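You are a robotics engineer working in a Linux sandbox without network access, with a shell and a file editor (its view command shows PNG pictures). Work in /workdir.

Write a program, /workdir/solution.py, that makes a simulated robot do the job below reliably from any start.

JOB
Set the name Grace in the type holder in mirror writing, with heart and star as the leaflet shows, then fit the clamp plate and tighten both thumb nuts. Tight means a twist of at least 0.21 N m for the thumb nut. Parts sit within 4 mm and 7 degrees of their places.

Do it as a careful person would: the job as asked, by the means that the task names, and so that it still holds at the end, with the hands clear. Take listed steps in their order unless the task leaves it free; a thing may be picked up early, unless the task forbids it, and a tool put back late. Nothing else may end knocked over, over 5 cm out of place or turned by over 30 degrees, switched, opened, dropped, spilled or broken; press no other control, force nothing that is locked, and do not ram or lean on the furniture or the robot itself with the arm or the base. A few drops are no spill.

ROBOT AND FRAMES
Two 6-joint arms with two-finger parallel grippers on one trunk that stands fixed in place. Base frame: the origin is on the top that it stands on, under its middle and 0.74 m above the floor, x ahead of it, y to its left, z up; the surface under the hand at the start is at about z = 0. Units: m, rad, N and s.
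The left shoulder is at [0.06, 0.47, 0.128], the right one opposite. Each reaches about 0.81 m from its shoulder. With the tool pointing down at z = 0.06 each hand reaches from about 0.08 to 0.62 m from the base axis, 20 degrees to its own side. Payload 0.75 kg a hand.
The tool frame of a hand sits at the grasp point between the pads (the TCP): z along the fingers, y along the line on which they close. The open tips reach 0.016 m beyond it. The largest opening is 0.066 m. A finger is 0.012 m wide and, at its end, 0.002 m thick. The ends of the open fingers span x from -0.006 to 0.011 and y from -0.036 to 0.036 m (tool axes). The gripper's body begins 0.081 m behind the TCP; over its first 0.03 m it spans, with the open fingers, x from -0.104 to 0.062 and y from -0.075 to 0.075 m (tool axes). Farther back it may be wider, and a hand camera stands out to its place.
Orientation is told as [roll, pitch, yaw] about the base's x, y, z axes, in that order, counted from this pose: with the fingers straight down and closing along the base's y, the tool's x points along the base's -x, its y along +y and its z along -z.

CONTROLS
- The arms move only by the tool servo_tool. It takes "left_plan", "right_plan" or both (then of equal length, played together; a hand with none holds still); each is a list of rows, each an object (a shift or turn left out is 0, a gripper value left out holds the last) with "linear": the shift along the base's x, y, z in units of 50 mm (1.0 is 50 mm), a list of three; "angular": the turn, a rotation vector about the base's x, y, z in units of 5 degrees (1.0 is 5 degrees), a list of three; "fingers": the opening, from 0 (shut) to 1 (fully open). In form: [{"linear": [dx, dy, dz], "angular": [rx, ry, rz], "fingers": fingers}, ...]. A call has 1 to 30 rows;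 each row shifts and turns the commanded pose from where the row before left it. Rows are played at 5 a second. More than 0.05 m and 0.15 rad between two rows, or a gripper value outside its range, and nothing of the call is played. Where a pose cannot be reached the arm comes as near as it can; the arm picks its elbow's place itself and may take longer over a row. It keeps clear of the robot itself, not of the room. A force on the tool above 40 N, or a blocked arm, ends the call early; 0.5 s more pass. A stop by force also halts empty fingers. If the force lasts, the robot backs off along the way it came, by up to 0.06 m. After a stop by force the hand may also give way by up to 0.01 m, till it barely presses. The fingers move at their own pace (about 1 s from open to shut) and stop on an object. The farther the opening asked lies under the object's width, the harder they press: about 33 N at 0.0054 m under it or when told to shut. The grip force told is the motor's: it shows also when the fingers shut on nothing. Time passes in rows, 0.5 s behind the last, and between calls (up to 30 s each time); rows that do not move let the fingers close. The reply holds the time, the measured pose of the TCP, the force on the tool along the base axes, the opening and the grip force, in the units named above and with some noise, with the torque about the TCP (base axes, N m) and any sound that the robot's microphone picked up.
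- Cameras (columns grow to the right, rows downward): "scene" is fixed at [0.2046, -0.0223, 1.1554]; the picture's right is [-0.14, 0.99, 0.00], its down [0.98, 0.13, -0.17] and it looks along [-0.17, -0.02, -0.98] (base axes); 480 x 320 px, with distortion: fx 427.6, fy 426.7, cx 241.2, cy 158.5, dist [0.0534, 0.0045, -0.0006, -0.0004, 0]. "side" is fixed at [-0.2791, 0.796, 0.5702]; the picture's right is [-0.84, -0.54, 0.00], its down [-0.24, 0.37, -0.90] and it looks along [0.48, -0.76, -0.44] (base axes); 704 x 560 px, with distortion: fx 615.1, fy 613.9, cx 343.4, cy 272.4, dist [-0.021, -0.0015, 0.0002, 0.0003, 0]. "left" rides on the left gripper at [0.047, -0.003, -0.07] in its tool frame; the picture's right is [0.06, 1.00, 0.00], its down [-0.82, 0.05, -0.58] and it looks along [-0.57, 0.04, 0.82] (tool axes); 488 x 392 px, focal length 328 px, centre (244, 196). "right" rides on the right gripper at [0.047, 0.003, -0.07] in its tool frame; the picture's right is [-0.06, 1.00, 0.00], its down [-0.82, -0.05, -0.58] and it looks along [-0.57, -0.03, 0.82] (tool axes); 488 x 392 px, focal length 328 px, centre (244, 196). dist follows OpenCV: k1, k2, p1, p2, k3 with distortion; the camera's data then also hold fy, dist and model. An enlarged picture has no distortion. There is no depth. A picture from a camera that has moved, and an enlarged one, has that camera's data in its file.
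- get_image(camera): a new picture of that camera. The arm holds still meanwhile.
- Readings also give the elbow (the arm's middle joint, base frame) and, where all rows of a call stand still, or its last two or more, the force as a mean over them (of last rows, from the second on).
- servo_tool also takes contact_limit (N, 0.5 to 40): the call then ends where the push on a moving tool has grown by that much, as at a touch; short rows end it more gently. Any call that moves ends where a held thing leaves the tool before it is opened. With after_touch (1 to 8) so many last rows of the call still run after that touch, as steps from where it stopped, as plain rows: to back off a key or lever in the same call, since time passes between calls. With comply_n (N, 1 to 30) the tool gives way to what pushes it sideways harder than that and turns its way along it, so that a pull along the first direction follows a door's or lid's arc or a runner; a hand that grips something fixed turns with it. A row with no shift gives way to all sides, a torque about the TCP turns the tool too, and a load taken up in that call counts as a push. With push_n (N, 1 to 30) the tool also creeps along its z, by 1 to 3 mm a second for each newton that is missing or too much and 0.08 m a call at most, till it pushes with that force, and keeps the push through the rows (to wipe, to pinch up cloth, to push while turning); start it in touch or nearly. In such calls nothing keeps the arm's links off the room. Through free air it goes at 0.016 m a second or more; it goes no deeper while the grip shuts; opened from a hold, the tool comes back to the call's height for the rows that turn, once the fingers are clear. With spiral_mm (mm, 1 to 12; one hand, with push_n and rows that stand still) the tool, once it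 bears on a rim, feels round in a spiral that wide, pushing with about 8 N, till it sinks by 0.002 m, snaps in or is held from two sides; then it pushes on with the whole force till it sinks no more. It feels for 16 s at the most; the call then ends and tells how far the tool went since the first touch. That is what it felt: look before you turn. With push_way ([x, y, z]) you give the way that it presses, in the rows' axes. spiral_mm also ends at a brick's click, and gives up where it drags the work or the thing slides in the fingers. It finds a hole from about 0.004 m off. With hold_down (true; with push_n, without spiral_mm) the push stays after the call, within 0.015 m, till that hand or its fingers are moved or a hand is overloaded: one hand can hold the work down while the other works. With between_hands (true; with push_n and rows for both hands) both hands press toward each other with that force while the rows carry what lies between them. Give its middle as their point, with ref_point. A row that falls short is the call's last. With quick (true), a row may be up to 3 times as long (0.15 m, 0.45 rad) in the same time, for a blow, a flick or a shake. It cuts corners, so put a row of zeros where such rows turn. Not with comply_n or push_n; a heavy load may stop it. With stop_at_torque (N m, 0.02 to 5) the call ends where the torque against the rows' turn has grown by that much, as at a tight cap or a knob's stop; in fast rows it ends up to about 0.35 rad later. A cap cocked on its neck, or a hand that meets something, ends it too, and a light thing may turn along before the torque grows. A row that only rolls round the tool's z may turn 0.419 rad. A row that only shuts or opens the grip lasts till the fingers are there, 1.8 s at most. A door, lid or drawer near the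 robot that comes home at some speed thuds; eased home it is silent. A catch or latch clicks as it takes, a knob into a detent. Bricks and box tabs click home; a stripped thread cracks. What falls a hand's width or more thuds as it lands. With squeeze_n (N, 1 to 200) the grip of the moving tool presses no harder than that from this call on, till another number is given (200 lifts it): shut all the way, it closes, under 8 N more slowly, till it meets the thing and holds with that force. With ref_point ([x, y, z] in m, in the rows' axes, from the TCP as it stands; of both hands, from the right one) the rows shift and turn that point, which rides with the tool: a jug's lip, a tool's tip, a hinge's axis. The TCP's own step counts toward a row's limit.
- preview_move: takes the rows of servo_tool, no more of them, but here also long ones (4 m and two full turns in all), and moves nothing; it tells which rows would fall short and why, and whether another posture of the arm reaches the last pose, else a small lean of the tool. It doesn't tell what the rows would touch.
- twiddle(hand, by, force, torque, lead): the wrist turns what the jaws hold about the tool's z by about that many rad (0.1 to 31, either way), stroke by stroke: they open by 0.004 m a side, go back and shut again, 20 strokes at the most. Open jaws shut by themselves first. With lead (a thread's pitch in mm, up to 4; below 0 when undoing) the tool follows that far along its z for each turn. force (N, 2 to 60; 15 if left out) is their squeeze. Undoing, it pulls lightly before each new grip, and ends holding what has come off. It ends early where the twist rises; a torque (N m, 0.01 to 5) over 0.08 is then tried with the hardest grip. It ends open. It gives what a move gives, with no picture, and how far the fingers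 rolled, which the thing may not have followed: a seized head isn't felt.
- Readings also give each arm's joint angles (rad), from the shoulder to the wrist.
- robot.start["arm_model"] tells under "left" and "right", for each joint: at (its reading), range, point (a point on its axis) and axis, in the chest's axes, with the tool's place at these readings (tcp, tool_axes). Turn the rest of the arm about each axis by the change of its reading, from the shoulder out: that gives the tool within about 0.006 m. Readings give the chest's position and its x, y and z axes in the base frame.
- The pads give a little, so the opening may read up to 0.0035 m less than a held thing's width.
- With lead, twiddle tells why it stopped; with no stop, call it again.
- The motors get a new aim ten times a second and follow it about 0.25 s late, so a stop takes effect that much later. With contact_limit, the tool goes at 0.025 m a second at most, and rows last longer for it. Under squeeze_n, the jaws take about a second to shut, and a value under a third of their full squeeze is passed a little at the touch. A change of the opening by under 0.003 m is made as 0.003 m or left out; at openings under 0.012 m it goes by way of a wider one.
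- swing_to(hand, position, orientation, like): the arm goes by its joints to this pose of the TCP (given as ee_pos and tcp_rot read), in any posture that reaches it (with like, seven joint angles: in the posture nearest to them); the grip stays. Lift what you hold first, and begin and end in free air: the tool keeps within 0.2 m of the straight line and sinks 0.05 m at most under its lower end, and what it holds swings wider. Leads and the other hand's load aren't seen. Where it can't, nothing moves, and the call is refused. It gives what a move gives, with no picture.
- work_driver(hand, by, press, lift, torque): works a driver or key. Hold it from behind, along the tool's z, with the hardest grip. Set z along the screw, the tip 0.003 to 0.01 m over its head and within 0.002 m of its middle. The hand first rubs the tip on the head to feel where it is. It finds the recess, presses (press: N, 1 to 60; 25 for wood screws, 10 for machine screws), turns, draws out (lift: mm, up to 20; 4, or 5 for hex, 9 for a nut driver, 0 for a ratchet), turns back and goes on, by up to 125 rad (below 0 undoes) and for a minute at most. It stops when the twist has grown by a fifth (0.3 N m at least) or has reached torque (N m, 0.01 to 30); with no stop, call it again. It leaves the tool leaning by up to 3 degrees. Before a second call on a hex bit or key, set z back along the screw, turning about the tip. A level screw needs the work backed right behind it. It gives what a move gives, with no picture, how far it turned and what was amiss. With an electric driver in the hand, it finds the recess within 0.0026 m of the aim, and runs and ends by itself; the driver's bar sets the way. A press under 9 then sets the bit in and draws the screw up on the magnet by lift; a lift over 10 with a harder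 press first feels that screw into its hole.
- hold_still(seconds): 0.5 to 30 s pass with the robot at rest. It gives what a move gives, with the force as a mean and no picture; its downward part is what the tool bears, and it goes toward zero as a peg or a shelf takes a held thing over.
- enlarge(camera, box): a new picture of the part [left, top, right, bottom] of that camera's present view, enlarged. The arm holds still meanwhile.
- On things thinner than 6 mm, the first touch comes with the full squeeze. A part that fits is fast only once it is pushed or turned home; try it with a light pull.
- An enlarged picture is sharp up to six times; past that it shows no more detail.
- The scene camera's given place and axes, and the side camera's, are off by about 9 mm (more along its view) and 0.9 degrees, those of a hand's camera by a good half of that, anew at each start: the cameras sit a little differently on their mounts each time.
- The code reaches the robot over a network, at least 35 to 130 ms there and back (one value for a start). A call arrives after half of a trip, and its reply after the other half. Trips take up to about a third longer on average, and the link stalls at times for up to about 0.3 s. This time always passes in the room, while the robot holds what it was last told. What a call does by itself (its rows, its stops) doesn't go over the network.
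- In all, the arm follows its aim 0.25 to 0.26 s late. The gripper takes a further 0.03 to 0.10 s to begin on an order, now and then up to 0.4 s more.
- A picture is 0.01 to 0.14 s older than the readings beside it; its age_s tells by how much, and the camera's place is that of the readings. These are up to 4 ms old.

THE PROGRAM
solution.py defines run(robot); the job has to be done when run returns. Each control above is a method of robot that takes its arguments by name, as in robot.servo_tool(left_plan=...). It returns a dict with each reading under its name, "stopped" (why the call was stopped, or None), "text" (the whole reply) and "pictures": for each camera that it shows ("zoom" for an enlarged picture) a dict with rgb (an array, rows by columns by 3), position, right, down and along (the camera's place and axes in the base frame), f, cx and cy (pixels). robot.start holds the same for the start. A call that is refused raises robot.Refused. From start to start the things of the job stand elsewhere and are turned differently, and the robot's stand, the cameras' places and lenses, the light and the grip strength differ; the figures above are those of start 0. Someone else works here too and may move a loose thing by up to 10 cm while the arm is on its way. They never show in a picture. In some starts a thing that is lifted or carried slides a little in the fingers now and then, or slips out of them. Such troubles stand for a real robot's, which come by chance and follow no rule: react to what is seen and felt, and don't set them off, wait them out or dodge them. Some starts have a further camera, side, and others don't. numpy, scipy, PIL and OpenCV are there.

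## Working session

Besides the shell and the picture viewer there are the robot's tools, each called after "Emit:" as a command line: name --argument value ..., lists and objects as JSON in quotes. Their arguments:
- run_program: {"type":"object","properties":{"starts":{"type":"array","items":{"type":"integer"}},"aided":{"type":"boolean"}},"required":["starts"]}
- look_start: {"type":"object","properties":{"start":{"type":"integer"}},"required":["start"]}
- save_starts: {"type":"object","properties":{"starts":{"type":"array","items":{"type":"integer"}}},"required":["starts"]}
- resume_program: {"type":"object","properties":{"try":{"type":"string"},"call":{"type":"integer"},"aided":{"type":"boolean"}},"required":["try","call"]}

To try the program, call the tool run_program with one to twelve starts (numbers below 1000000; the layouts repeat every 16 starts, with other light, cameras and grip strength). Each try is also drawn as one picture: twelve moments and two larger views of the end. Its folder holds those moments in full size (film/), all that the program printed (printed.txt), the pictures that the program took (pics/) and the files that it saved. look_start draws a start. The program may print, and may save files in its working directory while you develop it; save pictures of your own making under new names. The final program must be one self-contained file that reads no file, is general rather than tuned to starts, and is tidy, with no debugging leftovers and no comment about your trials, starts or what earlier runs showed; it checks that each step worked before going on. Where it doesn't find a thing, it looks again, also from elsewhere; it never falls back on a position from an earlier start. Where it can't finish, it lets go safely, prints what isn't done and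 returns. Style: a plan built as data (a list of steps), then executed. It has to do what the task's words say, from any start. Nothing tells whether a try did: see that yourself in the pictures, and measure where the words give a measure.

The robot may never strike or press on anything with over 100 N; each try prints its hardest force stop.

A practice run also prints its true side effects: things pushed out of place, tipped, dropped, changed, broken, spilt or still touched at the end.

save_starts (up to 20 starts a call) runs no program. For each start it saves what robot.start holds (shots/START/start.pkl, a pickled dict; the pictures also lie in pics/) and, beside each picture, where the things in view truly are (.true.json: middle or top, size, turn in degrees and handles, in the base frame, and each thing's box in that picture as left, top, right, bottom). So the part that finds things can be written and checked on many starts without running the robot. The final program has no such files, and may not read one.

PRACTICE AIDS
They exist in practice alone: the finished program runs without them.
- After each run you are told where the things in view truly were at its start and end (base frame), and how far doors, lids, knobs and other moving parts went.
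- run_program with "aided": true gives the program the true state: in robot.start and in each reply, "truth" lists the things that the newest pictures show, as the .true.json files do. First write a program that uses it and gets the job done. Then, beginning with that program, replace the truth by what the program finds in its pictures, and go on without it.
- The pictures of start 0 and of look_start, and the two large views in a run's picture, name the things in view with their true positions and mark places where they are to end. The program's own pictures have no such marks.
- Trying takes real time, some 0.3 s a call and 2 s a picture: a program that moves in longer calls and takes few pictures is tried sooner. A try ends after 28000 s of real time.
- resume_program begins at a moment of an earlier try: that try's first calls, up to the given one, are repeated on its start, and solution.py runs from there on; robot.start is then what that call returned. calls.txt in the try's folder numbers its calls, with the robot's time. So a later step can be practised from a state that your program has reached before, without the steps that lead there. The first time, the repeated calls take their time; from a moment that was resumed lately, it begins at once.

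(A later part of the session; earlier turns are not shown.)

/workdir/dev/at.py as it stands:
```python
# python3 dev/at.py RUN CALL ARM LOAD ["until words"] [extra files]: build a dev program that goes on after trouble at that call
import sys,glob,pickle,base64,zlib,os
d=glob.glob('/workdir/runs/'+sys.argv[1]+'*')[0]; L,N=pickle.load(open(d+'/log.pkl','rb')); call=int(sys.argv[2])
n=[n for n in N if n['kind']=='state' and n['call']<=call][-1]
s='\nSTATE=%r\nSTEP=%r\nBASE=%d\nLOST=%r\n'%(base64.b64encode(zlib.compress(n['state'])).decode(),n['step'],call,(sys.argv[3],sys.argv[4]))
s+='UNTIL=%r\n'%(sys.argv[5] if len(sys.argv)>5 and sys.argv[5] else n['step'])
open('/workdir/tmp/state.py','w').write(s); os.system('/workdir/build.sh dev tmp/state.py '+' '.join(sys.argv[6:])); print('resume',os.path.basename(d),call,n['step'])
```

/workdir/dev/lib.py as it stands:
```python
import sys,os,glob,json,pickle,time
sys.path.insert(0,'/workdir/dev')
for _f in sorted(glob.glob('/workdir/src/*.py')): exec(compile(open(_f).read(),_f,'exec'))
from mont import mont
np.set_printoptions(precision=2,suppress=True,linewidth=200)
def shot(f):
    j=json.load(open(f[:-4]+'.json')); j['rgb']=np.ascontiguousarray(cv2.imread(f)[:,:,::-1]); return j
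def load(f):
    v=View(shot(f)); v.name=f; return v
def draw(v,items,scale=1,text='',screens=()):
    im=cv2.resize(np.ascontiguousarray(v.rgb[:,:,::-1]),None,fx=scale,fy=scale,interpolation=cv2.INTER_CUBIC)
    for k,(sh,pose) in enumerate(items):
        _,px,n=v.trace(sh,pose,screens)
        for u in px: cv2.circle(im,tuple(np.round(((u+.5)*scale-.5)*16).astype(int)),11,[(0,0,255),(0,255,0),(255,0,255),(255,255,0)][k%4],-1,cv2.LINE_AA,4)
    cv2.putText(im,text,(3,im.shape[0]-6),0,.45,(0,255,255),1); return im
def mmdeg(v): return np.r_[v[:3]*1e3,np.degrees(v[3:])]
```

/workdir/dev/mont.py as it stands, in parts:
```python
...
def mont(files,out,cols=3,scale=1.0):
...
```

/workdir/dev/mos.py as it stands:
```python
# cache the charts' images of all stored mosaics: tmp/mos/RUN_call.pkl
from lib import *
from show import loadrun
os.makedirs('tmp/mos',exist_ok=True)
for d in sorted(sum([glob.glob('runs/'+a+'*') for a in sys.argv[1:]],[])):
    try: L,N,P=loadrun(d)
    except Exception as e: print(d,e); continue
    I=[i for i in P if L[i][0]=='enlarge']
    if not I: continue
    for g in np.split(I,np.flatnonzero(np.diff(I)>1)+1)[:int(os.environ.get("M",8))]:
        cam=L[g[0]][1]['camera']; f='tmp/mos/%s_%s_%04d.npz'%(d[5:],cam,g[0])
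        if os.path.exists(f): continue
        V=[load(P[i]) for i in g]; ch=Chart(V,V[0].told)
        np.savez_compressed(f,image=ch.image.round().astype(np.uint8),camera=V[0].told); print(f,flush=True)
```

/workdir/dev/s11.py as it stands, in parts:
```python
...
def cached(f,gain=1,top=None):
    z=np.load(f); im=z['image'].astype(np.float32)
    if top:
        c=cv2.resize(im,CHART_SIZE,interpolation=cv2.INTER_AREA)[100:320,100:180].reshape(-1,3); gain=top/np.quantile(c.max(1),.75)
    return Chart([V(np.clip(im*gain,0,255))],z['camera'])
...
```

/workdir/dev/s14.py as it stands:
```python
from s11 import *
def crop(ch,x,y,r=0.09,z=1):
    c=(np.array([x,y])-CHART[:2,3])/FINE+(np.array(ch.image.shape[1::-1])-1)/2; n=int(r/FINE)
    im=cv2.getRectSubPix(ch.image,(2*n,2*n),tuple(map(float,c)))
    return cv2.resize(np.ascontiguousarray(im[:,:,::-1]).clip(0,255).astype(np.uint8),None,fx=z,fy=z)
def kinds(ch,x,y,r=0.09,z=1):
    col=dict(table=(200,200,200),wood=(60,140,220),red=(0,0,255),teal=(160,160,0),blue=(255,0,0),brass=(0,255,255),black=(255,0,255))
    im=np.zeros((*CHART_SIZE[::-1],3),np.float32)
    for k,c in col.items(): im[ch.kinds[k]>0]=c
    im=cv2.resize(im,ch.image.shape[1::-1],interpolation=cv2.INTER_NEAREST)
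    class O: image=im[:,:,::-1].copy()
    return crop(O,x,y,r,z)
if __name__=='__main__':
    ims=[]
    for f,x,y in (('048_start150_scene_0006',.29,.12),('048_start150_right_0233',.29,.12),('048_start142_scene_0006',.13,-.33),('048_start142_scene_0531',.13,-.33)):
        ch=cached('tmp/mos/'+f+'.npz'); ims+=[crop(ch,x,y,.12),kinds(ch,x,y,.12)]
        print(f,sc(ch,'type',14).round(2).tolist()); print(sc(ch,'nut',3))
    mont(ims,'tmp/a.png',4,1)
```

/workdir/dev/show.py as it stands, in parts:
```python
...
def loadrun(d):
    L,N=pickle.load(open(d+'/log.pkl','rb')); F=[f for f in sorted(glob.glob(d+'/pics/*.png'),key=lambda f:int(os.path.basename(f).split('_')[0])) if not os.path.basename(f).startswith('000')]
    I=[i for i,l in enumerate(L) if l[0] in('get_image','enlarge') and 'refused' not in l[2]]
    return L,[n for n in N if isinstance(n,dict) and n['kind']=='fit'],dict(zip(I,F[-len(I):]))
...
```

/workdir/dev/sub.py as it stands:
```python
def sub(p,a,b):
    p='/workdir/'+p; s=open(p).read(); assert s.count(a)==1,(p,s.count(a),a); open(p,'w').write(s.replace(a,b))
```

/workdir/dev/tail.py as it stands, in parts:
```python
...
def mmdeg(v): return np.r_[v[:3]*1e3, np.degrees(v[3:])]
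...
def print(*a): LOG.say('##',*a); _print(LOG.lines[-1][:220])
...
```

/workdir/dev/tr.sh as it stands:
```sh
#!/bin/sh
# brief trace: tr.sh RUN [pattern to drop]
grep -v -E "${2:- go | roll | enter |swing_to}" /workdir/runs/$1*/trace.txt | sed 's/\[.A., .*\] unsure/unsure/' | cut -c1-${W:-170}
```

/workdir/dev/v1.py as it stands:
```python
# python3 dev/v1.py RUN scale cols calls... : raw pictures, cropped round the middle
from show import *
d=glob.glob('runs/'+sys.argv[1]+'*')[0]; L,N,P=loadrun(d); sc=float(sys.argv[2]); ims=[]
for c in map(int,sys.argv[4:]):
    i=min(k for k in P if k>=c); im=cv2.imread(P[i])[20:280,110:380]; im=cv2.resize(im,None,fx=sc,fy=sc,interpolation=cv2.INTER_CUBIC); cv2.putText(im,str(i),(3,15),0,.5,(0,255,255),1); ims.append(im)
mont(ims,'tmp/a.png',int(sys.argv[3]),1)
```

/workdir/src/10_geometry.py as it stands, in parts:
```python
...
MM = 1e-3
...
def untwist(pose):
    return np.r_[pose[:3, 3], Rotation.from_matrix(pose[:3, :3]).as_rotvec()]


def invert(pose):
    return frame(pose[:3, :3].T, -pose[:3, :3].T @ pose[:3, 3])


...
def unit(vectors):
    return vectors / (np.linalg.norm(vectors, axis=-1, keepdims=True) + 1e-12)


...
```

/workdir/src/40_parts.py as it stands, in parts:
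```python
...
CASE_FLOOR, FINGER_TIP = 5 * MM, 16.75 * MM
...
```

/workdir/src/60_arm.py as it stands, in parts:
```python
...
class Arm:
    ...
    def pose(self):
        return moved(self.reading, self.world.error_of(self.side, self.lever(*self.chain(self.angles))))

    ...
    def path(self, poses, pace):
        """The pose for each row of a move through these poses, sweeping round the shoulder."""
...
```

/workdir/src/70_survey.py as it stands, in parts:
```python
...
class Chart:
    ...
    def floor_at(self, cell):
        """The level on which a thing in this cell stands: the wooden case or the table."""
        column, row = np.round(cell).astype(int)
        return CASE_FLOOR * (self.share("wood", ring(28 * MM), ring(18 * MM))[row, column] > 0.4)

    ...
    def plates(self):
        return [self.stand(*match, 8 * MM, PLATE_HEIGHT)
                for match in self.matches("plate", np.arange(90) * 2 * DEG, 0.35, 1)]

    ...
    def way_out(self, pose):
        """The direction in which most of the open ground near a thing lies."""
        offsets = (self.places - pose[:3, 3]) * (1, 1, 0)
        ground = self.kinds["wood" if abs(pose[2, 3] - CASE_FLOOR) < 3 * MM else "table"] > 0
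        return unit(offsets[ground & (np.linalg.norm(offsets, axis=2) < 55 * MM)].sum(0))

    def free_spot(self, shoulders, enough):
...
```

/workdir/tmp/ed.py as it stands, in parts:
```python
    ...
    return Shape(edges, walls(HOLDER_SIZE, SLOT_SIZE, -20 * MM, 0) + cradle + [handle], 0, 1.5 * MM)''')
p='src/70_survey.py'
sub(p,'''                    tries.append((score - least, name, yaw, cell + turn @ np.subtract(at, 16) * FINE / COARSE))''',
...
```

Emit:
run_program --starts '[152,153,154,155,156,157,158,159,160,161,162,163]'

```text
start 152: the program ran to its end; ended at 991 s after 810 calls; force stops 0; side effects: none; picture: runs/056_start152/film.png
truly, at the start (base frame, m): star type middle [0.256, 0.016, 0.017], turned -86.0 degrees; letter e type middle [0.299, 0.13, 0.017], turned -89.0 degrees; letter c type middle [0.36, 0.024, 0.017], turned -86.0 degrees; letter a type middle [0.351, 0.134, 0.017], turned -89.0 degrees; letter r type middle [0.247, 0.126, 0.017], turned -89.0 degrees; letter g type middle [0.303, 0.075, 0.017], turned -83.0 degrees; heart type middle [0.252, 0.071, 0.017], turned -83.0 degrees; clamp plate middle [0.295, -0.481, 0.016], turned -99.0 degrees; thumb nut middle [0.285, -0.187, 0.008], turned 20.0 degrees; thumb nut middle [0.085, -0.224, 0.008], turned -33.0 degrees; leaflet middle [0.515, -0.171, 0.133], turned -91.0 degrees; letter b type middle [0.355, 0.079, 0.017], turned -83.0 degrees; type case middle [0.303, 0.075, 0.004], turned -86.0 degrees; type holder middle [0.2, -0.263, 0.024], turned -90.0 degrees; letter k type middle [0.308, 0.02, 0.017], turned -86.0 degrees; plate rest middle [0.291, -0.386, 0.007], turned -86.0 degrees
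truly, at the end (base frame, m): star type middle [0.2, -0.147, 0.03], turned -90.0 degrees; letter e type middle [0.2, -0.165, 0.03], turned -90.0 degrees; letter c type middle [0.2, -0.181, 0.03], turned -90.0 degrees; letter a type middle [0.2, -0.198, 0.03], turned -90.0 degrees; letter r type middle [0.2, -0.216, 0.03], turned -90.0 degrees; letter g type middle [0.2, -0.234, 0.03], turned -90.0 degrees; heart type middle [0.2, -0.253, 0.03], turned -90.0 degrees; clamp plate middle [0.2, -0.2, 0.029], turned -90.0 degrees; thumb nut middle [0.2, -0.298, 0.039], turned -94.0 degrees; thumb nut middle [0.2, -0.103, 0.039], turned -172.0 degrees; type holder middle [0.2, -0.263, 0.024], turned -90.0 degrees; plate rest middle [0.291, -0.386, 0.007], turned -86.0 degrees; type case middle [0.303, 0.075, 0.004], turned -86.0 degrees; letter b type middle [0.355, 0.079, 0.017], turned -83.0 degrees; leaflet middle [0.515, -0.171, 0.133], turned -91.0 degrees; letter k type middle [0.308, 0.02, 0.017], turned -86.0 degrees
255 t303 ## set the type R: R is not where it was
810 t991 ## Done.
calls 811 time 990.9 cpu 86.6

start 153: the program ran to its end; ended at 1002 s after 840 calls; force stops 0; side effects: none; picture: runs/056_start153/film.png
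truly, at the start (base frame, m): star type middle [0.208, 0.04, 0.017], turned -54.0 degrees; letter e type middle [0.186, 0.16, 0.017], turned -57.0 degrees; letter c type middle [0.293, 0.101, 0.017], turned -54.0 degrees; letter a type middle [0.228, 0.19, 0.017], turned -57.0 degrees; letter r type middle [0.144, 0.13, 0.017], turned -57.0 degrees; letter g type middle [0.218, 0.115, 0.017], turned -51.0 degrees; heart type middle [0.176, 0.085, 0.017], turned -51.0 degrees; clamp plate middle [0.405, -0.259, 0.011], turned -97.0 degrees; thumb nut middle [0.188, -0.453, 0.008], turned -53.0 degrees; thumb nut middle [0.203, -0.348, 0.008], turned 120.0 degrees; letter k type middle [0.25, 0.071, 0.017], turned -54.0 degrees; letter b type middle [0.26, 0.146, 0.017], turned -51.0 degrees; type holder middle [0.3, -0.263, 0.024], turned -90.0 degrees; plate rest middle [0.383, -0.3, 0.007], turned -92.0 degrees; type case middle [0.218, 0.115, 0.004], turned -54.0 degrees; leaflet middle [0.619, -0.259, 0.133], turned -87.0 degrees
truly, at the end (base frame, m): star type middle [0.299, -0.147, 0.03], turned -90.0 degrees; letter e type middle [0.299, -0.165, 0.03], turned -90.0 degrees; letter c type middle [0.299, -0.181, 0.03], turned -90.0 degrees; letter a type middle [0.3, -0.199, 0.03], turned -90.0 degrees; letter r type middle [0.299, -0.218, 0.03], turned -90.0 degrees; letter g type middle [0.299, -0.236, 0.03], turned -90.0 degrees; heart type middle [0.299, -0.255, 0.03], turned -90.0 degrees; clamp plate middle [0.3, -0.201, 0.029], turned -90.0 degrees; thumb nut middle [0.299, -0.103, 0.039], turned -29.0 degrees; thumb nut middle [0.299, -0.298, 0.039], turned 47.0 degrees; type holder middle [0.299, -0.263, 0.024], turned -90.0 degrees; letter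 b type middle [0.26, 0.146, 0.017], turned -51.0 degrees; plate rest middle [0.383, -0.3, 0.007], turned -92.0 degrees; type case middle [0.218, 0.115, 0.004], turned -54.0 degrees; letter k type middle [0.25, 0.071, 0.017], turned -54.0 degrees; leaflet middle [0.619, -0.259, 0.133], turned -87.0 degrees
449 t516 ## fit the clamp plate: the right arm was stopped: stopped in row 4 (right hand): the held thing left the tool; the commanded pose is now the measured one
840 t1002 ## Done.
calls 841 time 1001.9 cpu 59.4

start 154: the program ran to its end; ended at 1190 s after 946 calls; force stops 0; side effects: none; picture: runs/056_start154/film.png
truly, at the start (base frame, m): star type middle [0.209, 0.04, 0.017], turned -61.0 degrees; letter e type middle [0.201, 0.161, 0.017], turned -64.0 degrees; letter c type middle [0.3, 0.09, 0.017], turned -61.0 degrees; letter a type middle [0.246, 0.186, 0.017], turned -64.0 degrees; letter r type middle [0.155, 0.135, 0.017], turned -64.0 degrees; letter g type middle [0.227, 0.113, 0.017], turned -58.0 degrees; heart type middle [0.182, 0.088, 0.017], turned -58.0 degrees; clamp plate middle [0.41, -0.135, 0.003], turned -85.0 degrees; thumb nut middle [0.148, -0.37, 0.008], turned -171.0 degrees; thumb nut middle [0.485, -0.223, 0.008], turned -71.0 degrees; type holder middle [0.3, -0.263, 0.024], turned -90.0 degrees; letter k type middle [0.254, 0.065, 0.017], turned -61.0 degrees; letter b type middle [0.273, 0.138, 0.017], turned -58.0 degrees; plate rest middle [0.41, -0.37, 0.007], turned -90.0 degrees; type case middle [0.227, 0.113, 0.004], turned -61.0 degrees; leaflet middle [0.641, -0.137, 0.133], turned -89.0 degrees
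truly, at the end (base frame, m): star type middle [0.301, -0.146, 0.03], turned -90.0 degrees; letter e type middle [0.301, -0.164, 0.03], turned -90.0 degrees; letter c type middle [0.3, -0.18, 0.03], turned -90.0 degrees; letter a type middle [0.301, -0.197, 0.03], turned -90.0 degrees; letter r type middle [0.3, -0.215, 0.03], turned -90.0 degrees; letter g type middle [0.3, -0.233, 0.03], turned -90.0 degrees; heart type middle [0.301, -0.252, 0.03], turned -90.0 degrees; clamp plate middle [0.358, -0.184, 0.003], turned -90.0 degrees; thumb nut middle [0.148, -0.37, 0.008], turned -171.0 degrees; thumb nut middle [0.485, -0.223, 0.008], turned -71.0 degrees; type holder middle [0.3, -0.262, 0.024], turned -90.0 degrees; letter b type middle [0.273, 0.138, 0.017], turned -58.0 degrees; type case middle [0.227, 0.113, 0.004], turned -61.0 degrees; plate rest middle [0.411, -0.371, 0.007], turned -91.0 degrees; letter k type middle [0.254, 0.065, 0.017], turned -61.0 degrees
154 t173 ## set the type C: C is not where it was
504 t581 ## fit the clamp plate: the right arm was stopped: stopped in row 9 (right hand): the held thing left the tool; the commanded pose is now the measured one
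554 t652 ## fit the clamp plate: the fingers had no room round plate
603 t721 ## fit the clamp plate: the fingers had no room round plate
651 t797 ## fit the clamp plate: the fingers had no room round plate
699 t861 ## fit the clamp plate: the fingers had no room round plate
748 t927 ## fit the clamp plate: the fingers had no room round plate
797 t991 ## fit the clamp plate: the fingers had no room round plate
846 t1056 ## fit the clamp plate: the fingers had no room round plate
895 t1120 ## fit the clamp plate: the fingers had no room round plate
944 t1184 ## fit the clamp plate: the fingers had no room round plate
946 t1190 ## Not done: fit the clamp plate; screw on the far nut; screw on the near nut; tighten the far nut; tighten the near nut
calls 947 time 1189.7 cpu 228.3

start 155: the program ran to its end; ended at 945 s after 755 calls; force stops 0; side effects: none; picture: runs/056_start155/film.png
truly, at the start (base frame, m): star type middle [0.269, -0.006, 0.017], turned -74.0 degrees; letter e type middle [0.289, 0.114, 0.017], turned -77.0 degrees; letter c type middle [0.369, 0.023, 0.017], turned -74.0 degrees; letter a type middle [0.339, 0.128, 0.017], turned -77.0 degrees; letter r type middle [0.239, 0.1, 0.017], turned -77.0 degrees; letter g type middle [0.304, 0.061, 0.017], turned -71.0 degrees; heart type middle [0.254, 0.047, 0.017], turned -71.0 degrees; clamp plate middle [0.431, -0.305, 0.011], turned -96.0 degrees; thumb nut middle [0.157, -0.206, 0.008], turned 173.0 degrees; thumb nut middle [0.385, -0.109, 0.008], turned 176.0 degrees; letter b type middle [0.354, 0.076, 0.017], turned -71.0 degrees; letter k type middle [0.319, 0.008, 0.017], turned -74.0 degrees; type case middle [0.304, 0.061, 0.004], turned -74.0 degrees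; type holder middle [0.3, -0.263, 0.024], turned -90.0 degrees; leaflet middle [0.641, -0.137, 0.133], turned -88.0 degrees; plate rest middle [0.41, -0.431, 0.007], turned -79.0 degrees
truly, at the end (base frame, m): star type middle [0.3, -0.146, 0.03], turned -90.0 degrees; letter e type middle [0.3, -0.164, 0.03], turned -90.0 degrees; letter c type middle [0.3, -0.18, 0.03], turned -90.0 degrees; letter a type middle [0.3, -0.198, 0.03], turned -90.0 degrees; letter r type middle [0.3, -0.216, 0.03], turned -90.0 degrees; letter g type middle [0.3, -0.233, 0.03], turned -90.0 degrees; heart type middle [0.3, -0.253, 0.03], turned -90.0 degrees; clamp plate middle [0.3, -0.2, 0.029], turned -90.0 degrees; thumb nut middle [0.299, -0.298, 0.039], turned 48.0 degrees; thumb nut middle [0.299, -0.103, 0.039], turned 68.0 degrees; type holder middle [0.299, -0.263, 0.024], turned -90.0 degrees; plate rest middle [0.41, -0.431, 0.007], turned -79.0 degrees; type case middle [0.304, 0.061, 0.004], turned -74.0 degrees; letter b type middle [0.354, 0.076, 0.017], turned -71.0 degrees; letter k type middle [0.319, 0.008, 0.017], turned -74.0 degrees
755 t945 ## Done.
calls 756 time 944.8 cpu 61.5

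start 156: the program ran to its end; ended at 959 s after 776 calls; force stops 0; side effects: none; picture: runs/056_start156/film.png
truly, at the start (base frame, m): star type middle [0.156, 0.092, 0.017], turned -112.0 degrees; letter e type middle [0.246, 0.174, 0.017], turned -115.0 degrees; letter c type middle [0.252, 0.053, 0.017], turned -112.0 degrees; letter a type middle [0.294, 0.154, 0.017], turned -115.0 degrees; letter r type middle [0.198, 0.194, 0.017], turned -115.0 degrees; letter g type middle [0.225, 0.123, 0.017], turned -109.0 degrees; heart type middle [0.177, 0.143, 0.017], turned -109.0 degrees; clamp plate middle [0.349, -0.218, 0.012], turned 80.0 degrees; thumb nut middle [0.103, -0.179, 0.008], turned -106.0 degrees; thumb nut middle [0.263, -0.166, 0.008], turned -64.0 degrees; letter b type middle [0.273, 0.104, 0.017], turned -109.0 degrees; type case middle [0.225, 0.123, 0.004], turned -112.0 degrees; letter k type middle [0.204, 0.072, 0.017], turned -112.0 degrees; type holder middle [0.2, -0.263, 0.024], turned -90.0 degrees; leaflet middle [0.544, -0.234, 0.133], turned -91.0 degrees; plate rest middle [0.31, -0.37, 0.007], turned -90.0 degrees
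truly, at the end (base frame, m): star type middle [0.2, -0.147, 0.03], turned -90.0 degrees; letter e type middle [0.2, -0.165, 0.03], turned -90.0 degrees; letter c type middle [0.2, -0.181, 0.03], turned -90.0 degrees; letter a type middle [0.2, -0.198, 0.03], turned -90.0 degrees; letter r type middle [0.2, -0.216, 0.03], turned -90.0 degrees; letter g type middle [0.2, -0.234, 0.03], turned -90.0 degrees; heart type middle [0.2, -0.253, 0.03], turned -90.0 degrees; clamp plate middle [0.201, -0.201, 0.029], turned 90.0 degrees; thumb nut middle [0.2, -0.103, 0.039], turned 102.0 degrees; thumb nut middle [0.2, -0.298, 0.039], turned 168.0 degrees; type holder middle [0.2, -0.263, 0.024], turned -90.0 degrees; plate rest middle [0.31, -0.37, 0.007], turned -90.0 degrees; type case middle [0.225, 0.123, 0.004], turned -112.0 degrees; letter b type middle [0.273, 0.104, 0.017], turned -109.0 degrees; letter k type middle [0.204, 0.072, 0.017], turned -112.0 degrees; leaflet middle [0.544, -0.234, 0.133], turned -91.0 degrees
776 t959 ## Done.
calls 777 time 958.9 cpu 53.6

start 157: the program ran to its end; ended at 1013 s after 816 calls; force stops 0; side effects: none; picture: runs/056_start157/film.png
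truly, at the start (base frame, m): star type middle [0.233, -0.003, 0.017], turned -59.0 degrees; letter e type middle [0.221, 0.119, 0.017], turned -62.0 degrees; letter c type middle [0.322, 0.051, 0.017], turned -59.0 degrees; letter a type middle [0.266, 0.145, 0.017], turned -62.0 degrees; letter r type middle [0.177, 0.092, 0.017], turned -62.0 degrees; letter g type middle [0.25, 0.071, 0.017], turned -56.0 degrees; heart type middle [0.205, 0.045, 0.017], turned -56.0 degrees; clamp plate middle [0.433, -0.333, 0.016], turned 76.0 degrees; thumb nut middle [0.207, -0.167, 0.008], turned 159.0 degrees; thumb nut middle [0.204, -0.456, 0.008], turned 60.0 degrees; letter b type middle [0.294, 0.098, 0.017], turned -56.0 degrees; plate rest middle [0.454, -0.314, 0.007], turned -91.0 degrees; letter k type middle [0.278, 0.024, 0.017], turned -59.0 degrees; type case middle [0.25, 0.071, 0.004], turned -59.0 degrees; leaflet middle [0.614, -0.282, 0.133], turned -92.0 degrees; type holder middle [0.3, -0.263, 0.024], turned -90.0 degrees
truly, at the end (base frame, m): star type middle [0.3, -0.146, 0.03], turned -90.0 degrees; letter e type middle [0.3, -0.164, 0.03], turned -90.0 degrees; letter c type middle [0.3, -0.18, 0.03], turned -90.0 degrees; letter a type middle [0.3, -0.197, 0.03], turned -90.0 degrees; letter r type middle [0.299, -0.215, 0.03], turned -90.0 degrees; letter g type middle [0.3, -0.233, 0.03], turned -90.0 degrees; heart type middle [0.3, -0.251, 0.03], turned -90.0 degrees; clamp plate middle [0.3, -0.199, 0.029], turned 90.0 degrees; thumb nut middle [0.299, -0.297, 0.039], turned 30.0 degrees; thumb nut middle [0.299, -0.102, 0.039], turned 108.0 degrees; type holder middle [0.299, -0.262, 0.024], turned -90.0 degrees; letter b type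 middle [0.294, 0.098, 0.017], turned -56.0 degrees; type case middle [0.25, 0.071, 0.004], turned -59.0 degrees; plate rest middle [0.454, -0.314, 0.007], turned -91.0 degrees; letter k type middle [0.278, 0.024, 0.017], turned -59.0 degrees; leaflet middle [0.614, -0.282, 0.133], turned -92.0 degrees
257 t310 ## set the type R: R is not where it was
816 t1013 ## Done.
calls 817 time 1013.0 cpu 77.0

start 158: the program ran to its end; ended at 1100 s after 867 calls; force stops 0; side effects: none; picture: runs/056_start158/film.png
truly, at the start (base frame, m): star type middle [0.179, 0.005, 0.017], turned -88.0 degrees; letter e type middle [0.226, 0.118, 0.017], turned -91.0 degrees; letter c type middle [0.283, 0.01, 0.017], turned -88.0 degrees; letter a type middle [0.278, 0.12, 0.017], turned -91.0 degrees; letter r type middle [0.174, 0.115, 0.017], turned -91.0 degrees; letter g type middle [0.228, 0.063, 0.017], turned -85.0 degrees; heart type middle [0.176, 0.06, 0.017], turned -85.0 degrees; clamp plate middle [0.427, -0.072, 0.003], turned 95.0 degrees; thumb nut middle [0.122, -0.114, 0.008], turned -29.0 degrees; thumb nut middle [0.132, -0.359, 0.008], turned 171.0 degrees; letter b type middle [0.28, 0.065, 0.017], turned -85.0 degrees; type holder middle [0.3, -0.263, 0.024], turned -90.0 degrees; plate rest middle [0.41, -0.37, 0.007], turned -90.0 degrees; type case middle [0.228, 0.063, 0.004], turned -88.0 degrees; letter k type middle [0.231, 0.008, 0.017], turned -88.0 degrees; leaflet middle [0.627, -0.191, 0.133], turned -86.0 degrees
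truly, at the end (base frame, m): star type middle [0.3, -0.147, 0.03], turned -90.0 degrees; letter e type middle [0.3, -0.165, 0.03], turned -90.0 degrees; letter c type middle [0.3, -0.181, 0.03], turned -90.0 degrees; letter a type middle [0.3, -0.198, 0.03], turned -90.0 degrees; letter r type middle [0.3, -0.216, 0.03], turned -90.0 degrees; letter g type middle [0.3, -0.234, 0.03], turned -90.0 degrees; heart type middle [0.3, -0.253, 0.03], turned -90.0 degrees; clamp plate middle [0.301, -0.201, 0.029], turned 90.0 degrees; thumb nut middle [0.3, -0.298, 0.039], turned 174.0 degrees; thumb nut middle [0.3, -0.103, 0.039], turned -153.0 degrees; type holder middle [0.3, -0.263, 0.024], turned -90.0 degrees; plate rest middle [0.41, -0.37, 0.007], turned -90.0 degrees; type case middle [0.228, 0.063, 0.004], turned -88.0 degrees; letter b type middle [0.28, 0.065, 0.017], turned -85.0 degrees; letter k type middle [0.231, 0.008, 0.017], turned -88.0 degrees
241 t277 ## set the type R: the right arm was stopped: stopped in row 4 (right hand): the held thing left the tool; the commanded pose is now the measured one
867 t1100 ## Done.
calls 868 time 1100.0 cpu 89.6

start 159: the program ran to its end; ended at 1371 s after 1045 calls; force stops 0; side effects: none; picture: runs/056_start159/film.png
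truly, at the start (base frame, m): star type middle [0.181, 0.047, 0.017], turned -54.0 degrees; letter e type middle [0.159, 0.167, 0.017], turned -57.0 degrees; letter c type middle [0.265, 0.108, 0.017], turned -54.0 degrees; letter a type middle [0.201, 0.197, 0.017], turned -57.0 degrees; letter r type middle [0.117, 0.136, 0.017], turned -57.0 degrees; letter g type middle [0.191, 0.122, 0.017], turned -51.0 degrees; heart type middle [0.149, 0.092, 0.017], turned -51.0 degrees; clamp plate middle [0.371, -0.339, 0.016], turned -77.0 degrees; thumb nut middle [0.308, -0.179, 0.008], turned 97.0 degrees; thumb nut middle [0.168, -0.321, 0.008], turned 164.0 degrees; letter b type middle [0.233, 0.153, 0.017], turned -51.0 degrees; letter k type middle [0.223, 0.077, 0.017], turned -54.0 degrees; type case middle [0.191, 0.122, 0.004], turned -54.0 degrees; type holder middle [0.25, -0.213, 0.024], turned -90.0 degrees; leaflet middle [0.567, -0.14, 0.133], turned -94.0 degrees; plate rest middle [0.38, -0.262, 0.007], turned -97.0 degrees
truly, at the end (base frame, m): star type middle [0.25, -0.097, 0.03], turned -90.0 degrees; letter e type middle [0.25, -0.115, 0.03], turned -90.0 degrees; letter c type middle [0.25, -0.131, 0.03], turned -90.0 degrees; letter a type middle [0.25, -0.148, 0.03], turned -90.0 degrees; letter r type middle [0.25, -0.166, 0.03], turned -90.0 degrees; letter g type middle [0.25, -0.184, 0.03], turned -90.0 degrees; heart type middle [0.25, -0.204, 0.03], turned -90.0 degrees; clamp plate middle [0.25, -0.15, 0.029], turned -90.0 degrees; thumb nut middle [0.249, -0.248, 0.039], turned -53.0 degrees; thumb nut middle [0.25, -0.053, 0.039], turned 107.0 degrees; type holder middle [0.249, -0.213, 0.024], turned -90.0 degrees; letter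 b type middle [0.233, 0.153, 0.017], turned -51.0 degrees; type case middle [0.191, 0.122, 0.004], turned -54.0 degrees; plate rest middle [0.38, -0.262, 0.007], turned -97.0 degrees; letter k type middle [0.223, 0.078, 0.017], turned -54.0 degrees; leaflet middle [0.567, -0.14, 0.133], turned -94.0 degrees
195 t227 ## set the type A: the left arm was stopped: stopped in row 6 (left hand): the held thing left the tool; the commanded pose is now the measured one
415 t499 ## set the type heart: the left arm was stopped: stopped in row 6 (left hand): the held thing left the tool; the commanded pose is now the measured one
507 t652 ## set the type heart: the left arm was stopped: stopped in row 9 (left hand): the held thing left the tool; the commanded pose is now the measured one
1045 t1371 ## Done.
calls 1046 time 1371.2 cpu 122.9

start 160: the program ran to its end; ended at 974 s after 789 calls; force stops 0; side effects: none; picture: runs/056_start160/film.png
truly, at the start (base frame, m): star type middle [0.094, 0.135, 0.017], turned -64.0 degrees; letter e type middle [0.092, 0.256, 0.017], turned -67.0 degrees; letter c type middle [0.187, 0.18, 0.017], turned -64.0 degrees; letter a type middle [0.139, 0.279, 0.017], turned -67.0 degrees; letter r type middle [0.046, 0.234, 0.017], turned -67.0 degrees; letter g type middle [0.117, 0.207, 0.017], turned -61.0 degrees; heart type middle [0.07, 0.184, 0.017], turned -61.0 degrees; clamp plate middle [-0.099, -0.104, 0.003], turned 4.0 degrees; thumb nut middle [0.219, 0.017, 0.008], turned -115.0 degrees; thumb nut middle [-0.035, -0.212, 0.008], turned -129.0 degrees; foil reel middle [0.45, -0.72, 0.03], turned -83.0 degrees; leaflet middle [0.361, -0.172, 0.133], turned -91.0 degrees; plate rest middle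 [0.21, -0.27, 0.007], turned -90.0 degrees; notebook middle [0.45, 0.52, 0.007], turned -97.0 degrees; letter b type middle [0.163, 0.23, 0.017], turned -61.0 degrees; letter k type middle [0.141, 0.157, 0.017], turned -64.0 degrees
truly, at the end (base frame, m): star type middle [0.1, -0.047, 0.03], turned -90.0 degrees; letter e type middle [0.1, -0.065, 0.03], turned -90.0 degrees; letter c type middle [0.1, -0.081, 0.03], turned -90.0 degrees; letter a type middle [0.1, -0.098, 0.03], turned -90.0 degrees; letter r type middle [0.1, -0.116, 0.03], turned -90.0 degrees; letter g type middle [0.1, -0.134, 0.03], turned -90.0 degrees; heart type middle [0.1, -0.152, 0.03], turned -90.0 degrees; clamp plate middle [0.101, -0.101, 0.029], turned -90.0 degrees; thumb nut middle [0.1, -0.003, 0.039], turned 125.0 degrees; thumb nut middle [0.1, -0.198, 0.039], turned 67.0 degrees; plate rest middle [0.21, -0.27, 0.007], turned -90.0 degrees; letter b type middle [0.163, 0.23, 0.017], turned -61.0 degrees; type case middle [0.117, 0.207, 0.004], turned -64.0 degrees; letter k type middle [0.141, 0.157, 0.017], turned -64.0 degrees; leaflet middle [0.361, -0.172, 0.133], turned -91.0 degrees; type holder middle [0.1, -0.163, 0.024], turned -90.0 degrees
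789 t974 ## Done.
calls 790 time 974.0 cpu 83.0

start 161: the program ran to its end; ended at 939 s after 785 calls; force stops 0; side effects: none; picture: runs/056_start161/film.png
truly, at the start (base frame, m): star type middle [0.237, 0.039, 0.017], turned -94.0 degrees; letter e type middle [0.297, 0.145, 0.017], turned -97.0 degrees; letter c type middle [0.341, 0.031, 0.017], turned -94.0 degrees; letter a type middle [0.349, 0.141, 0.017], turned -97.0 degrees; letter r type middle [0.246, 0.149, 0.017], turned -97.0 degrees; letter g type middle [0.293, 0.09, 0.017], turned -91.0 degrees; heart type middle [0.241, 0.094, 0.017], turned -91.0 degrees; clamp plate middle [0.43, -0.334, 0.016], turned 63.0 degrees; thumb nut middle [0.209, -0.381, 0.008], turned 22.0 degrees; thumb nut middle [0.137, -0.309, 0.008], turned -105.0 degrees; letter b type middle [0.345, 0.086, 0.017], turned -91.0 degrees; letter k type middle [0.289, 0.035, 0.017], turned -94.0 degrees; type case middle [0.293, 0.09, 0.004], turned -94.0 degrees; type holder middle [0.3, -0.263, 0.024], turned -90.0 degrees; plate rest middle [0.432, -0.247, 0.007], turned -97.0 degrees; leaflet middle [0.632, -0.19, 0.133], turned -94.0 degrees
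truly, at the end (base frame, m): star type middle [0.301, -0.147, 0.03], turned -90.0 degrees; letter e type middle [0.301, -0.165, 0.03], turned -90.0 degrees; letter c type middle [0.301, -0.18, 0.03], turned -90.0 degrees; letter a type middle [0.3, -0.198, 0.03], turned -90.0 degrees; letter r type middle [0.3, -0.216, 0.03], turned -90.0 degrees; letter g type middle [0.3, -0.234, 0.03], turned -90.0 degrees; heart type middle [0.3, -0.252, 0.03], turned -90.0 degrees; clamp plate middle [0.301, -0.2, 0.029], turned 90.0 degrees; thumb nut middle [0.3, -0.103, 0.039], turned -13.0 degrees; thumb nut middle [0.3, -0.298, 0.039], turned 163.0 degrees; type holder middle [0.3, -0.263, 0.024], turned -90.0 degrees; type case middle [0.293, 0.09, 0.004], turned -94.0 degrees; plate rest middle [0.427, -0.249, 0.007], turned -96.0 degrees; letter b type middle [0.345, 0.086, 0.017], turned -91.0 degrees; letter k type middle [0.289, 0.035, 0.017], turned -94.0 degrees
785 t938 ## Done.
calls 786 time 938.5 cpu 63.4

start 162: the program ran to its end; ended at 998 s after 839 calls; force stops 0; side effects: none; picture: runs/056_start162/film.png
truly, at the start (base frame, m): star type middle [0.174, 0.104, 0.017], turned -66.0 degrees; letter e type middle [0.176, 0.226, 0.017], turned -69.0 degrees; letter c type middle [0.269, 0.147, 0.017], turned -66.0 degrees; letter a type middle [0.224, 0.247, 0.017], turned -69.0 degrees; letter r type middle [0.129, 0.205, 0.017], turned -69.0 degrees; letter g type middle [0.199, 0.176, 0.017], turned -63.0 degrees; heart type middle [0.151, 0.155, 0.017], turned -63.0 degrees; clamp plate middle [0.436, -0.331, 0.011], turned -69.0 degrees; thumb nut middle [0.225, -0.171, 0.008], turned 163.0 degrees; thumb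 nut middle [0.39, -0.143, 0.008], turned 34.0 degrees; type holder middle [0.3, -0.163, 0.024], turned -90.0 degrees; letter b type middle [0.246, 0.197, 0.017], turned -63.0 degrees; plate rest middle [0.409, -0.288, 0.007], turned -78.0 degrees; letter k type middle [0.221, 0.126, 0.017], turned -66.0 degrees; type case middle [0.199, 0.176, 0.004], turned -66.0 degrees; leaflet middle [0.628, -0.167, 0.133], turned -86.0 degrees
truly, at the end (base frame, m): star type middle [0.3, -0.047, 0.03], turned -90.0 degrees; letter e type middle [0.3, -0.065, 0.03], turned -90.0 degrees; letter c type middle [0.3, -0.081, 0.03], turned -90.0 degrees; letter a type middle [0.3, -0.098, 0.03], turned -90.0 degrees; letter r type middle [0.3, -0.116, 0.03], turned -90.0 degrees; letter g type middle [0.3, -0.134, 0.03], turned -90.0 degrees; heart type middle [0.3, -0.154, 0.03], turned -90.0 degrees; clamp plate middle [0.3, -0.101, 0.029], turned -90.0 degrees; thumb nut middle [0.3, -0.003, 0.039], turned 39.0 degrees; thumb nut middle [0.3, -0.198, 0.039], turned -73.0 degrees; letter b type middle [0.246, 0.197, 0.017], turned -63.0 degrees; type case middle [0.199, 0.176, 0.004], turned -66.0 degrees; letter k type middle [0.221, 0.126, 0.017], turned -66.0 degrees; type holder middle [0.3, -0.163, 0.024], turned -90.0 degrees; plate rest middle [0.408, -0.288, 0.007], turned -79.0 degrees
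839 t998 ## Done.
calls 840 time 997.6 cpu 72.1

start 163: the program ran to its end; ended at 1106 s after 916 calls; force stops 0; side effects: none; picture: runs/056_start163/film.png
truly, at the start (base frame, m): star type middle [0.178, 0.11, 0.017], turned -118.0 degrees; letter e type middle [0.275, 0.184, 0.017], turned -121.0 degrees; letter c type middle [0.27, 0.062, 0.017], turned -118.0 degrees; letter a type middle [0.321, 0.159, 0.017], turned -121.0 degrees; letter r type middle [0.229, 0.208, 0.017], turned -121.0 degrees; letter g type middle [0.25, 0.135, 0.017], turned -115.0 degrees; heart type middle [0.204, 0.159, 0.017], turned -115.0 degrees; clamp plate middle [0.339, -0.271, 0.017], turned -101.0 degrees; thumb nut middle [0.131, -0.365, 0.008], turned 163.0 degrees; thumb nut middle [0.423, -0.184, 0.008], turned 30.0 degrees; letter b type middle [0.296, 0.111, 0.017], turned -115.0 degrees; type holder middle [0.25, -0.213, 0.024], turned -90.0 degrees; type case middle [0.25, 0.135, 0.004], turned -118.0 degrees; letter k type middle [0.224, 0.086, 0.017], turned -118.0 degrees; plate rest middle [0.339, -0.271, 0.007], turned -101.0 degrees; leaflet middle [0.569, -0.225, 0.133], turned -90.0 degrees
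truly, at the end (base frame, m): star type middle [0.249, -0.097, 0.03], turned -90.0 degrees; letter e type middle [0.249, -0.115, 0.03], turned -90.0 degrees; letter c type middle [0.249, -0.131, 0.03], turned -90.0 degrees; letter a type middle [0.249, -0.148, 0.03], turned -90.0 degrees; letter r type middle [0.249, -0.166, 0.03], turned -90.0 degrees; letter g type middle [0.249, -0.184, 0.03], turned -90.0 degrees; heart type middle [0.249, -0.203, 0.03], turned -90.0 degrees; clamp plate middle [0.249, -0.151, 0.029], turned -90.0 degrees; thumb nut middle [0.249, -0.248, 0.039], turned -152.0 degrees; thumb nut middle [0.249, -0.053, 0.039], turned -70.0 degrees; type holder middle [0.249, -0.213, 0.024], turned -90.0 degrees; plate rest middle [0.339, -0.271, 0.007], turned -101.0 degrees; type case middle [0.25, 0.135, 0.004], turned -118.0 degrees; letter b type middle [0.296, 0.111, 0.017], turned -115.0 degrees; letter k type middle [0.224, 0.086, 0.017], turned -118.0 degrees; leaflet middle [0.569, -0.225, 0.133], turned -90.0 degrees
215 t246 ## set the type A: the left arm was stopped: stopped in row 5 (left hand): the held thing left the tool; the commanded pose is now the measured one
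328 t385 ## set the type R: R is not where it was
916 t1106 ## Done.
calls 917 time 1105.6 cpu 86.0
```

```bash
cd /workdir; W=220 sh dev/tr.sh 056_start154 " roll |swing_to" | awk '/STEP fit the clamp/{f=1} f' | head -40; python3 dev/v1.py 056_start154 1.0 4 536 545 594 640 690 740 790 938
```

```text
489 t562 STEP fit the clamp plate
494 t570   go r plate [ 2.   0.  26.8] miss [ 1.1 -1.6  1.6 -0.4 -0.5  0.2] F [1.4, 0.9, -0.5] PL0.92
497 t573   go r plate [ 2.   0.  16.8] miss [-1.6  0.3  1.3 -0.2 -0.3  0.1] F [-1.0, -2.2, -0.8] PL0.88
500 t575   go r plate [ 2.   0.  16.8] miss [-0.8  0.2  0.1  0.1 -0.2  0.2] F [-2.3, -2.1, -1.4] PL0.88
503 t578   pick right plate True [ -1.2   0.2 -16.9  -0.    0.2  -0.2] 0.0436
504 t581   ! servo_tool stopped in row 9 (right hand): the held thing left the tool; the commanded pose is now the measured one []
504 t581 ## fit the clamp plate: the right arm was stopped: stopped in row 9 (right hand): the held thing left the tool; the commanded pose is now the measured one
534 t600   take_in unsure set() room [0.05 0.15] [array([ 0.15, -0.04]), array([0.39, 0.31])] 
554 t652   drag plate [-1.  0.  0.] [[-0.3, -0.7, -0.6], [0.2, 0.4, -1.1], [25.4, 7.1, -1.0], [2.3, 1.4, 0.3]]
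554 t652 ## fit the clamp plate: the fingers had no room round plate
583 t671   take_in unsure set() room [0.05 0.15] [array([ 0.15, -0.04]), array([0.39, 0.31])] 
603 t721   drag plate [-1.   -0.01  0.  ] [[-0.3, -1.3, -0.6], [-0.6, -0.3, 0.1], [27.0, 7.2, 2.1], [1.1, 1.0, -0.6]]
603 t721 ## fit the clamp plate: the fingers had no room round plate
632 t740   take_in unsure set() room [0.05 0.15] [array([ 0.15, -0.04]), array([0.39, 0.31])] 
651 t797   drag plate [-1.   -0.02  0.  ] [[0.0, 0.3, -0.3], [0.0, -1.0, 0.0], [24.4, 6.1, 1.8], [1.3, -0.3, -1.2]]
651 t797 ## fit the clamp plate: the fingers had no room round plate
679 t813   take_in unsure set() room [0.05 0.15] [array([ 0.15, -0.04]), array([0.39, 0.31])] 
699 t861   drag plate [-1.    0.02  0.  ] [[-1.2, -1.4, -0.4], [-0.1, -0.2, 0.1], [12.8, 5.5, -6.0], [1.0, 1.0, -0.1]]
699 t861 ## fit the clamp plate: the fingers had no room round plate
728 t880   take_in unsure set() room [0.05 0.15] [array([ 0.15, -0.04]), array([0.39, 0.31])] 
748 t927   drag plate [-1.    0.03  0.  ] [[-1.5, -1.0, -1.2], [1.8, 1.5, 0.1], [16.0, 6.3, -2.2], [1.3, 0.1, -0.7]]
748 t927 ## fit the clamp plate: the fingers had no room round plate
777 t945   take_in unsure set() room [0.05 0.15] [array([ 0.15, -0.04]), array([0.39, 0.31])] 
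797 t991   drag plate [-1.    0.04  0.  ] [[-1.9, -3.1, -0.4], [-2.4, -2.5, -1.2], [15.3, 5.4, 1.0], [0.7, 1.0, -1.2]]
797 t991 ## fit the clamp plate: the fingers had no room round plate
826 t1010   take_in unsure set() room [0.05 0.15] [array([ 0.15, -0.04]), array([0.39, 0.31])] 
846 t1056   drag plate [-1.    0.06  0.  ] [[-1.4, -1.1, 0.0], [-0.6, -0.7, -0.8], [15.1, 3.9, -2.2], [2.2, 2.2, -0.2]]
846 t1056 ## fit the clamp plate: the fingers had no room round plate
875 t1074   take_in unsure set() room [0.05 0.15] [array([ 0.15, -0.04]), array([0.39, 0.31])] 
895 t1120   drag plate [-1.    0.06  0.  ] [[0.2, -0.7, -1.6], [-1.2, 1.1, -0.7], [17.4, 5.2, -0.6], [0.9, 1.3, 0.0]]
895 t1120 ## fit the clamp plate: the fingers had no room round plate
924 t1139   take_in unsure set() room [0.05 0.15] [array([ 0.15, -0.04]), array([0.39, 0.31])] 
944 t1184   drag plate [-1.    0.02  0.  ] [[-0.8, -0.2, 0.1], [-1.0, 0.8, 1.3], [14.9, 3.7, -1.2], [1.2, 1.6, 0.3]]
944 t1184 ## fit the clamp plate: the fingers had no room round plate
944 t1184 STEP clear the hands
946 t1190 ## Not done: fit the clamp plate; screw on the far nut; screw on the near nut; tighten the far nut; tighten the near nutTraceback (most recent call last):
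  File "/workdir/dev/v1.py", line 5, in <module>
    i=min(k for k in P if k>=c); im=cv2.imread(P[i])[20:280,110:380]; im=cv2.resize(im,None,fx=sc,fy=sc,interpolation=cv2.INTER_CUBIC); cv2.putText(im,str(i),(3,15),0,.5,(0,255,255),1); ims.append(im)
ValueError: min() iterable argument is empty
```

View /workdir/tmp/a.png

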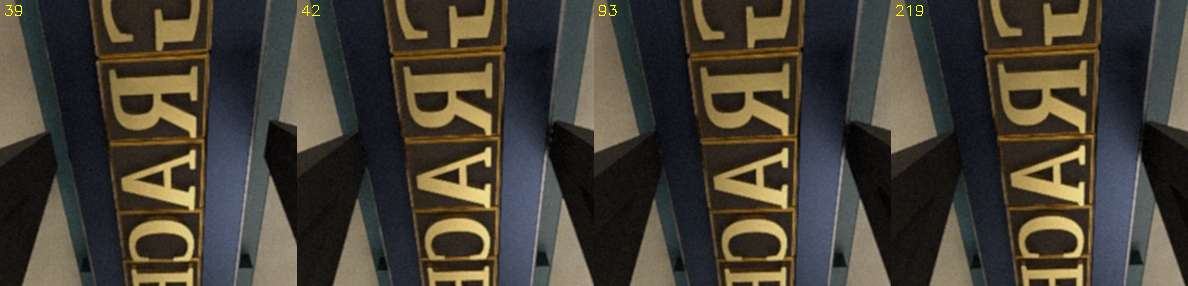

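```bash
cd /workdir && M=4 python3 dev/mos.py 056_start154 && cat > dev/s16.py <<'E'
from s14 import *
from show import loadrun
f=sorted(glob.glob('tmp/mos/056_start154_scene*'))
print(f)
ch=cached([x for x in f if int(x[-8:-4])>504][0]); ims=[crop(ch,.36,-.2,.15,1),kinds(ch,.36,-.2,.15,1)]
L,N,P=loadrun(glob.glob('runs/056_start154*')[0]); i=max(k for k in P if k<554); ims.append(cv2.imread(P[i]))
mont(ims,'tmp/a.png',3,1)
E
python3 dev/s16.py
```

```text
tmp/mos/056_start154_scene_0006.npz
tmp/mos/056_start154_scene_0163.npz
tmp/mos/056_start154_scene_0188.npz
tmp/mos/056_start154_right_0214.npz
['tmp/mos/056_start154_scene_0006.npz', 'tmp/mos/056_start154_scene_0163.npz', 'tmp/mos/056_start154_scene_0188.npz']Traceback (most recent call last):
  File "/workdir/dev/s16.py", line 5, in <module>
    ch=cached([x for x in f if int(x[-8:-4])>504][0]); ims=[crop(ch,.36,-.2,.15,1),kinds(ch,.36,-.2,.15,1)]
              ~~~~~~~~~~~~~~~~~~~~~~~~~~~~~~~~~~~^^^
IndexError: list index out of range
```

View /workdir/tmp/a.png

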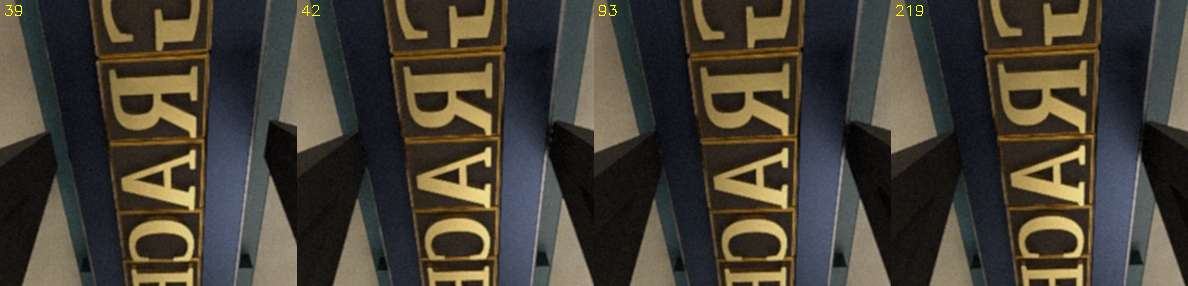

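```bash
cd /workdir && M=7 python3 dev/mos.py 056_start154 && python3 dev/s16.py && echo ok
```

```text
tmp/mos/056_start154_right_0227.npz
tmp/mos/056_start154_right_0240.npz
tmp/mos/056_start154_scene_0514.npz
['tmp/mos/056_start154_scene_0006.npz', 'tmp/mos/056_start154_scene_0163.npz', 'tmp/mos/056_start154_scene_0188.npz', 'tmp/mos/056_start154_scene_0514.npz']
ok
```

View /workdir/tmp/a.png

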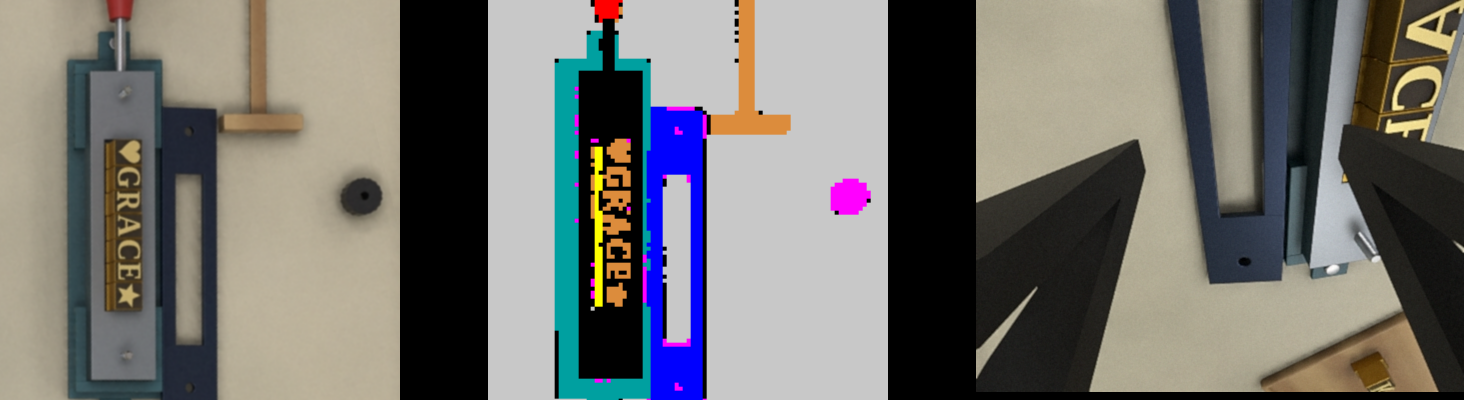

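```bash
cd /workdir && python3 - <<'E'
import sys; sys.path.insert(0,'dev')
from sub import sub
sub('src/70_survey.py','''        ground = self.kinds["wood" if abs(pose[2, 3] - CASE_FLOOR) < 3 * MM else "table"] > 0
        return unit(offsets[ground & (np.linalg.norm(offsets, axis=2) < 55 * MM)].sum(0))
''','''        distances = np.linalg.norm(offsets, axis=2)
        ground = self.kinds["wood" if self.floor_at(cv2.minMaxLoc(distances)[2]) else "table"] > 0
        return unit(offsets[ground & (distances < 55 * MM)].sum(0))
''')
E
python3 - <<'E'
import sys; sys.path.insert(0,'/workdir/dev')
from s11 import *
from show import loadrun
ch=cached('tmp/mos/056_start154_scene_0514.npz'); p=ch.plates()[0]; print(p[:3,3],ch.way_out(p))
L,N=pickle.load(open('runs/056_start154/log.pkl','rb'))
for n in N:
    if n['kind']=='fit' and 534<n['call']<554 and n['shape']=='PLATE':
        H=[p for s,p in n['screens'] if s=='HOLDER'][0]; print(n['call'],round(n['fit'][1],2),mmdeg(untwist(invert(H)@n['fit'][0])).round(1))
E
python3 dev/at.py 056_start154 504 right plate
```

```text
[ 0.35 -0.16  0.01] [ 1.   -0.05  0.  ]
539 0.73 [ -22.3   54.9  -21.4    0.7  -13.1 -179.5]
539 0.72 [-22.1  54.8 -20.9  -0.9  12.9 179.5]
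542 0.87 [ -21.9   55.   -20.8    0.9  -13.  -179.4]
545 0.85 [ -21.8   54.6  -20.6    1.1  -13.1 -179.4]
1803 solution.py
resume 056_start154 504 fit the clamp plate
```

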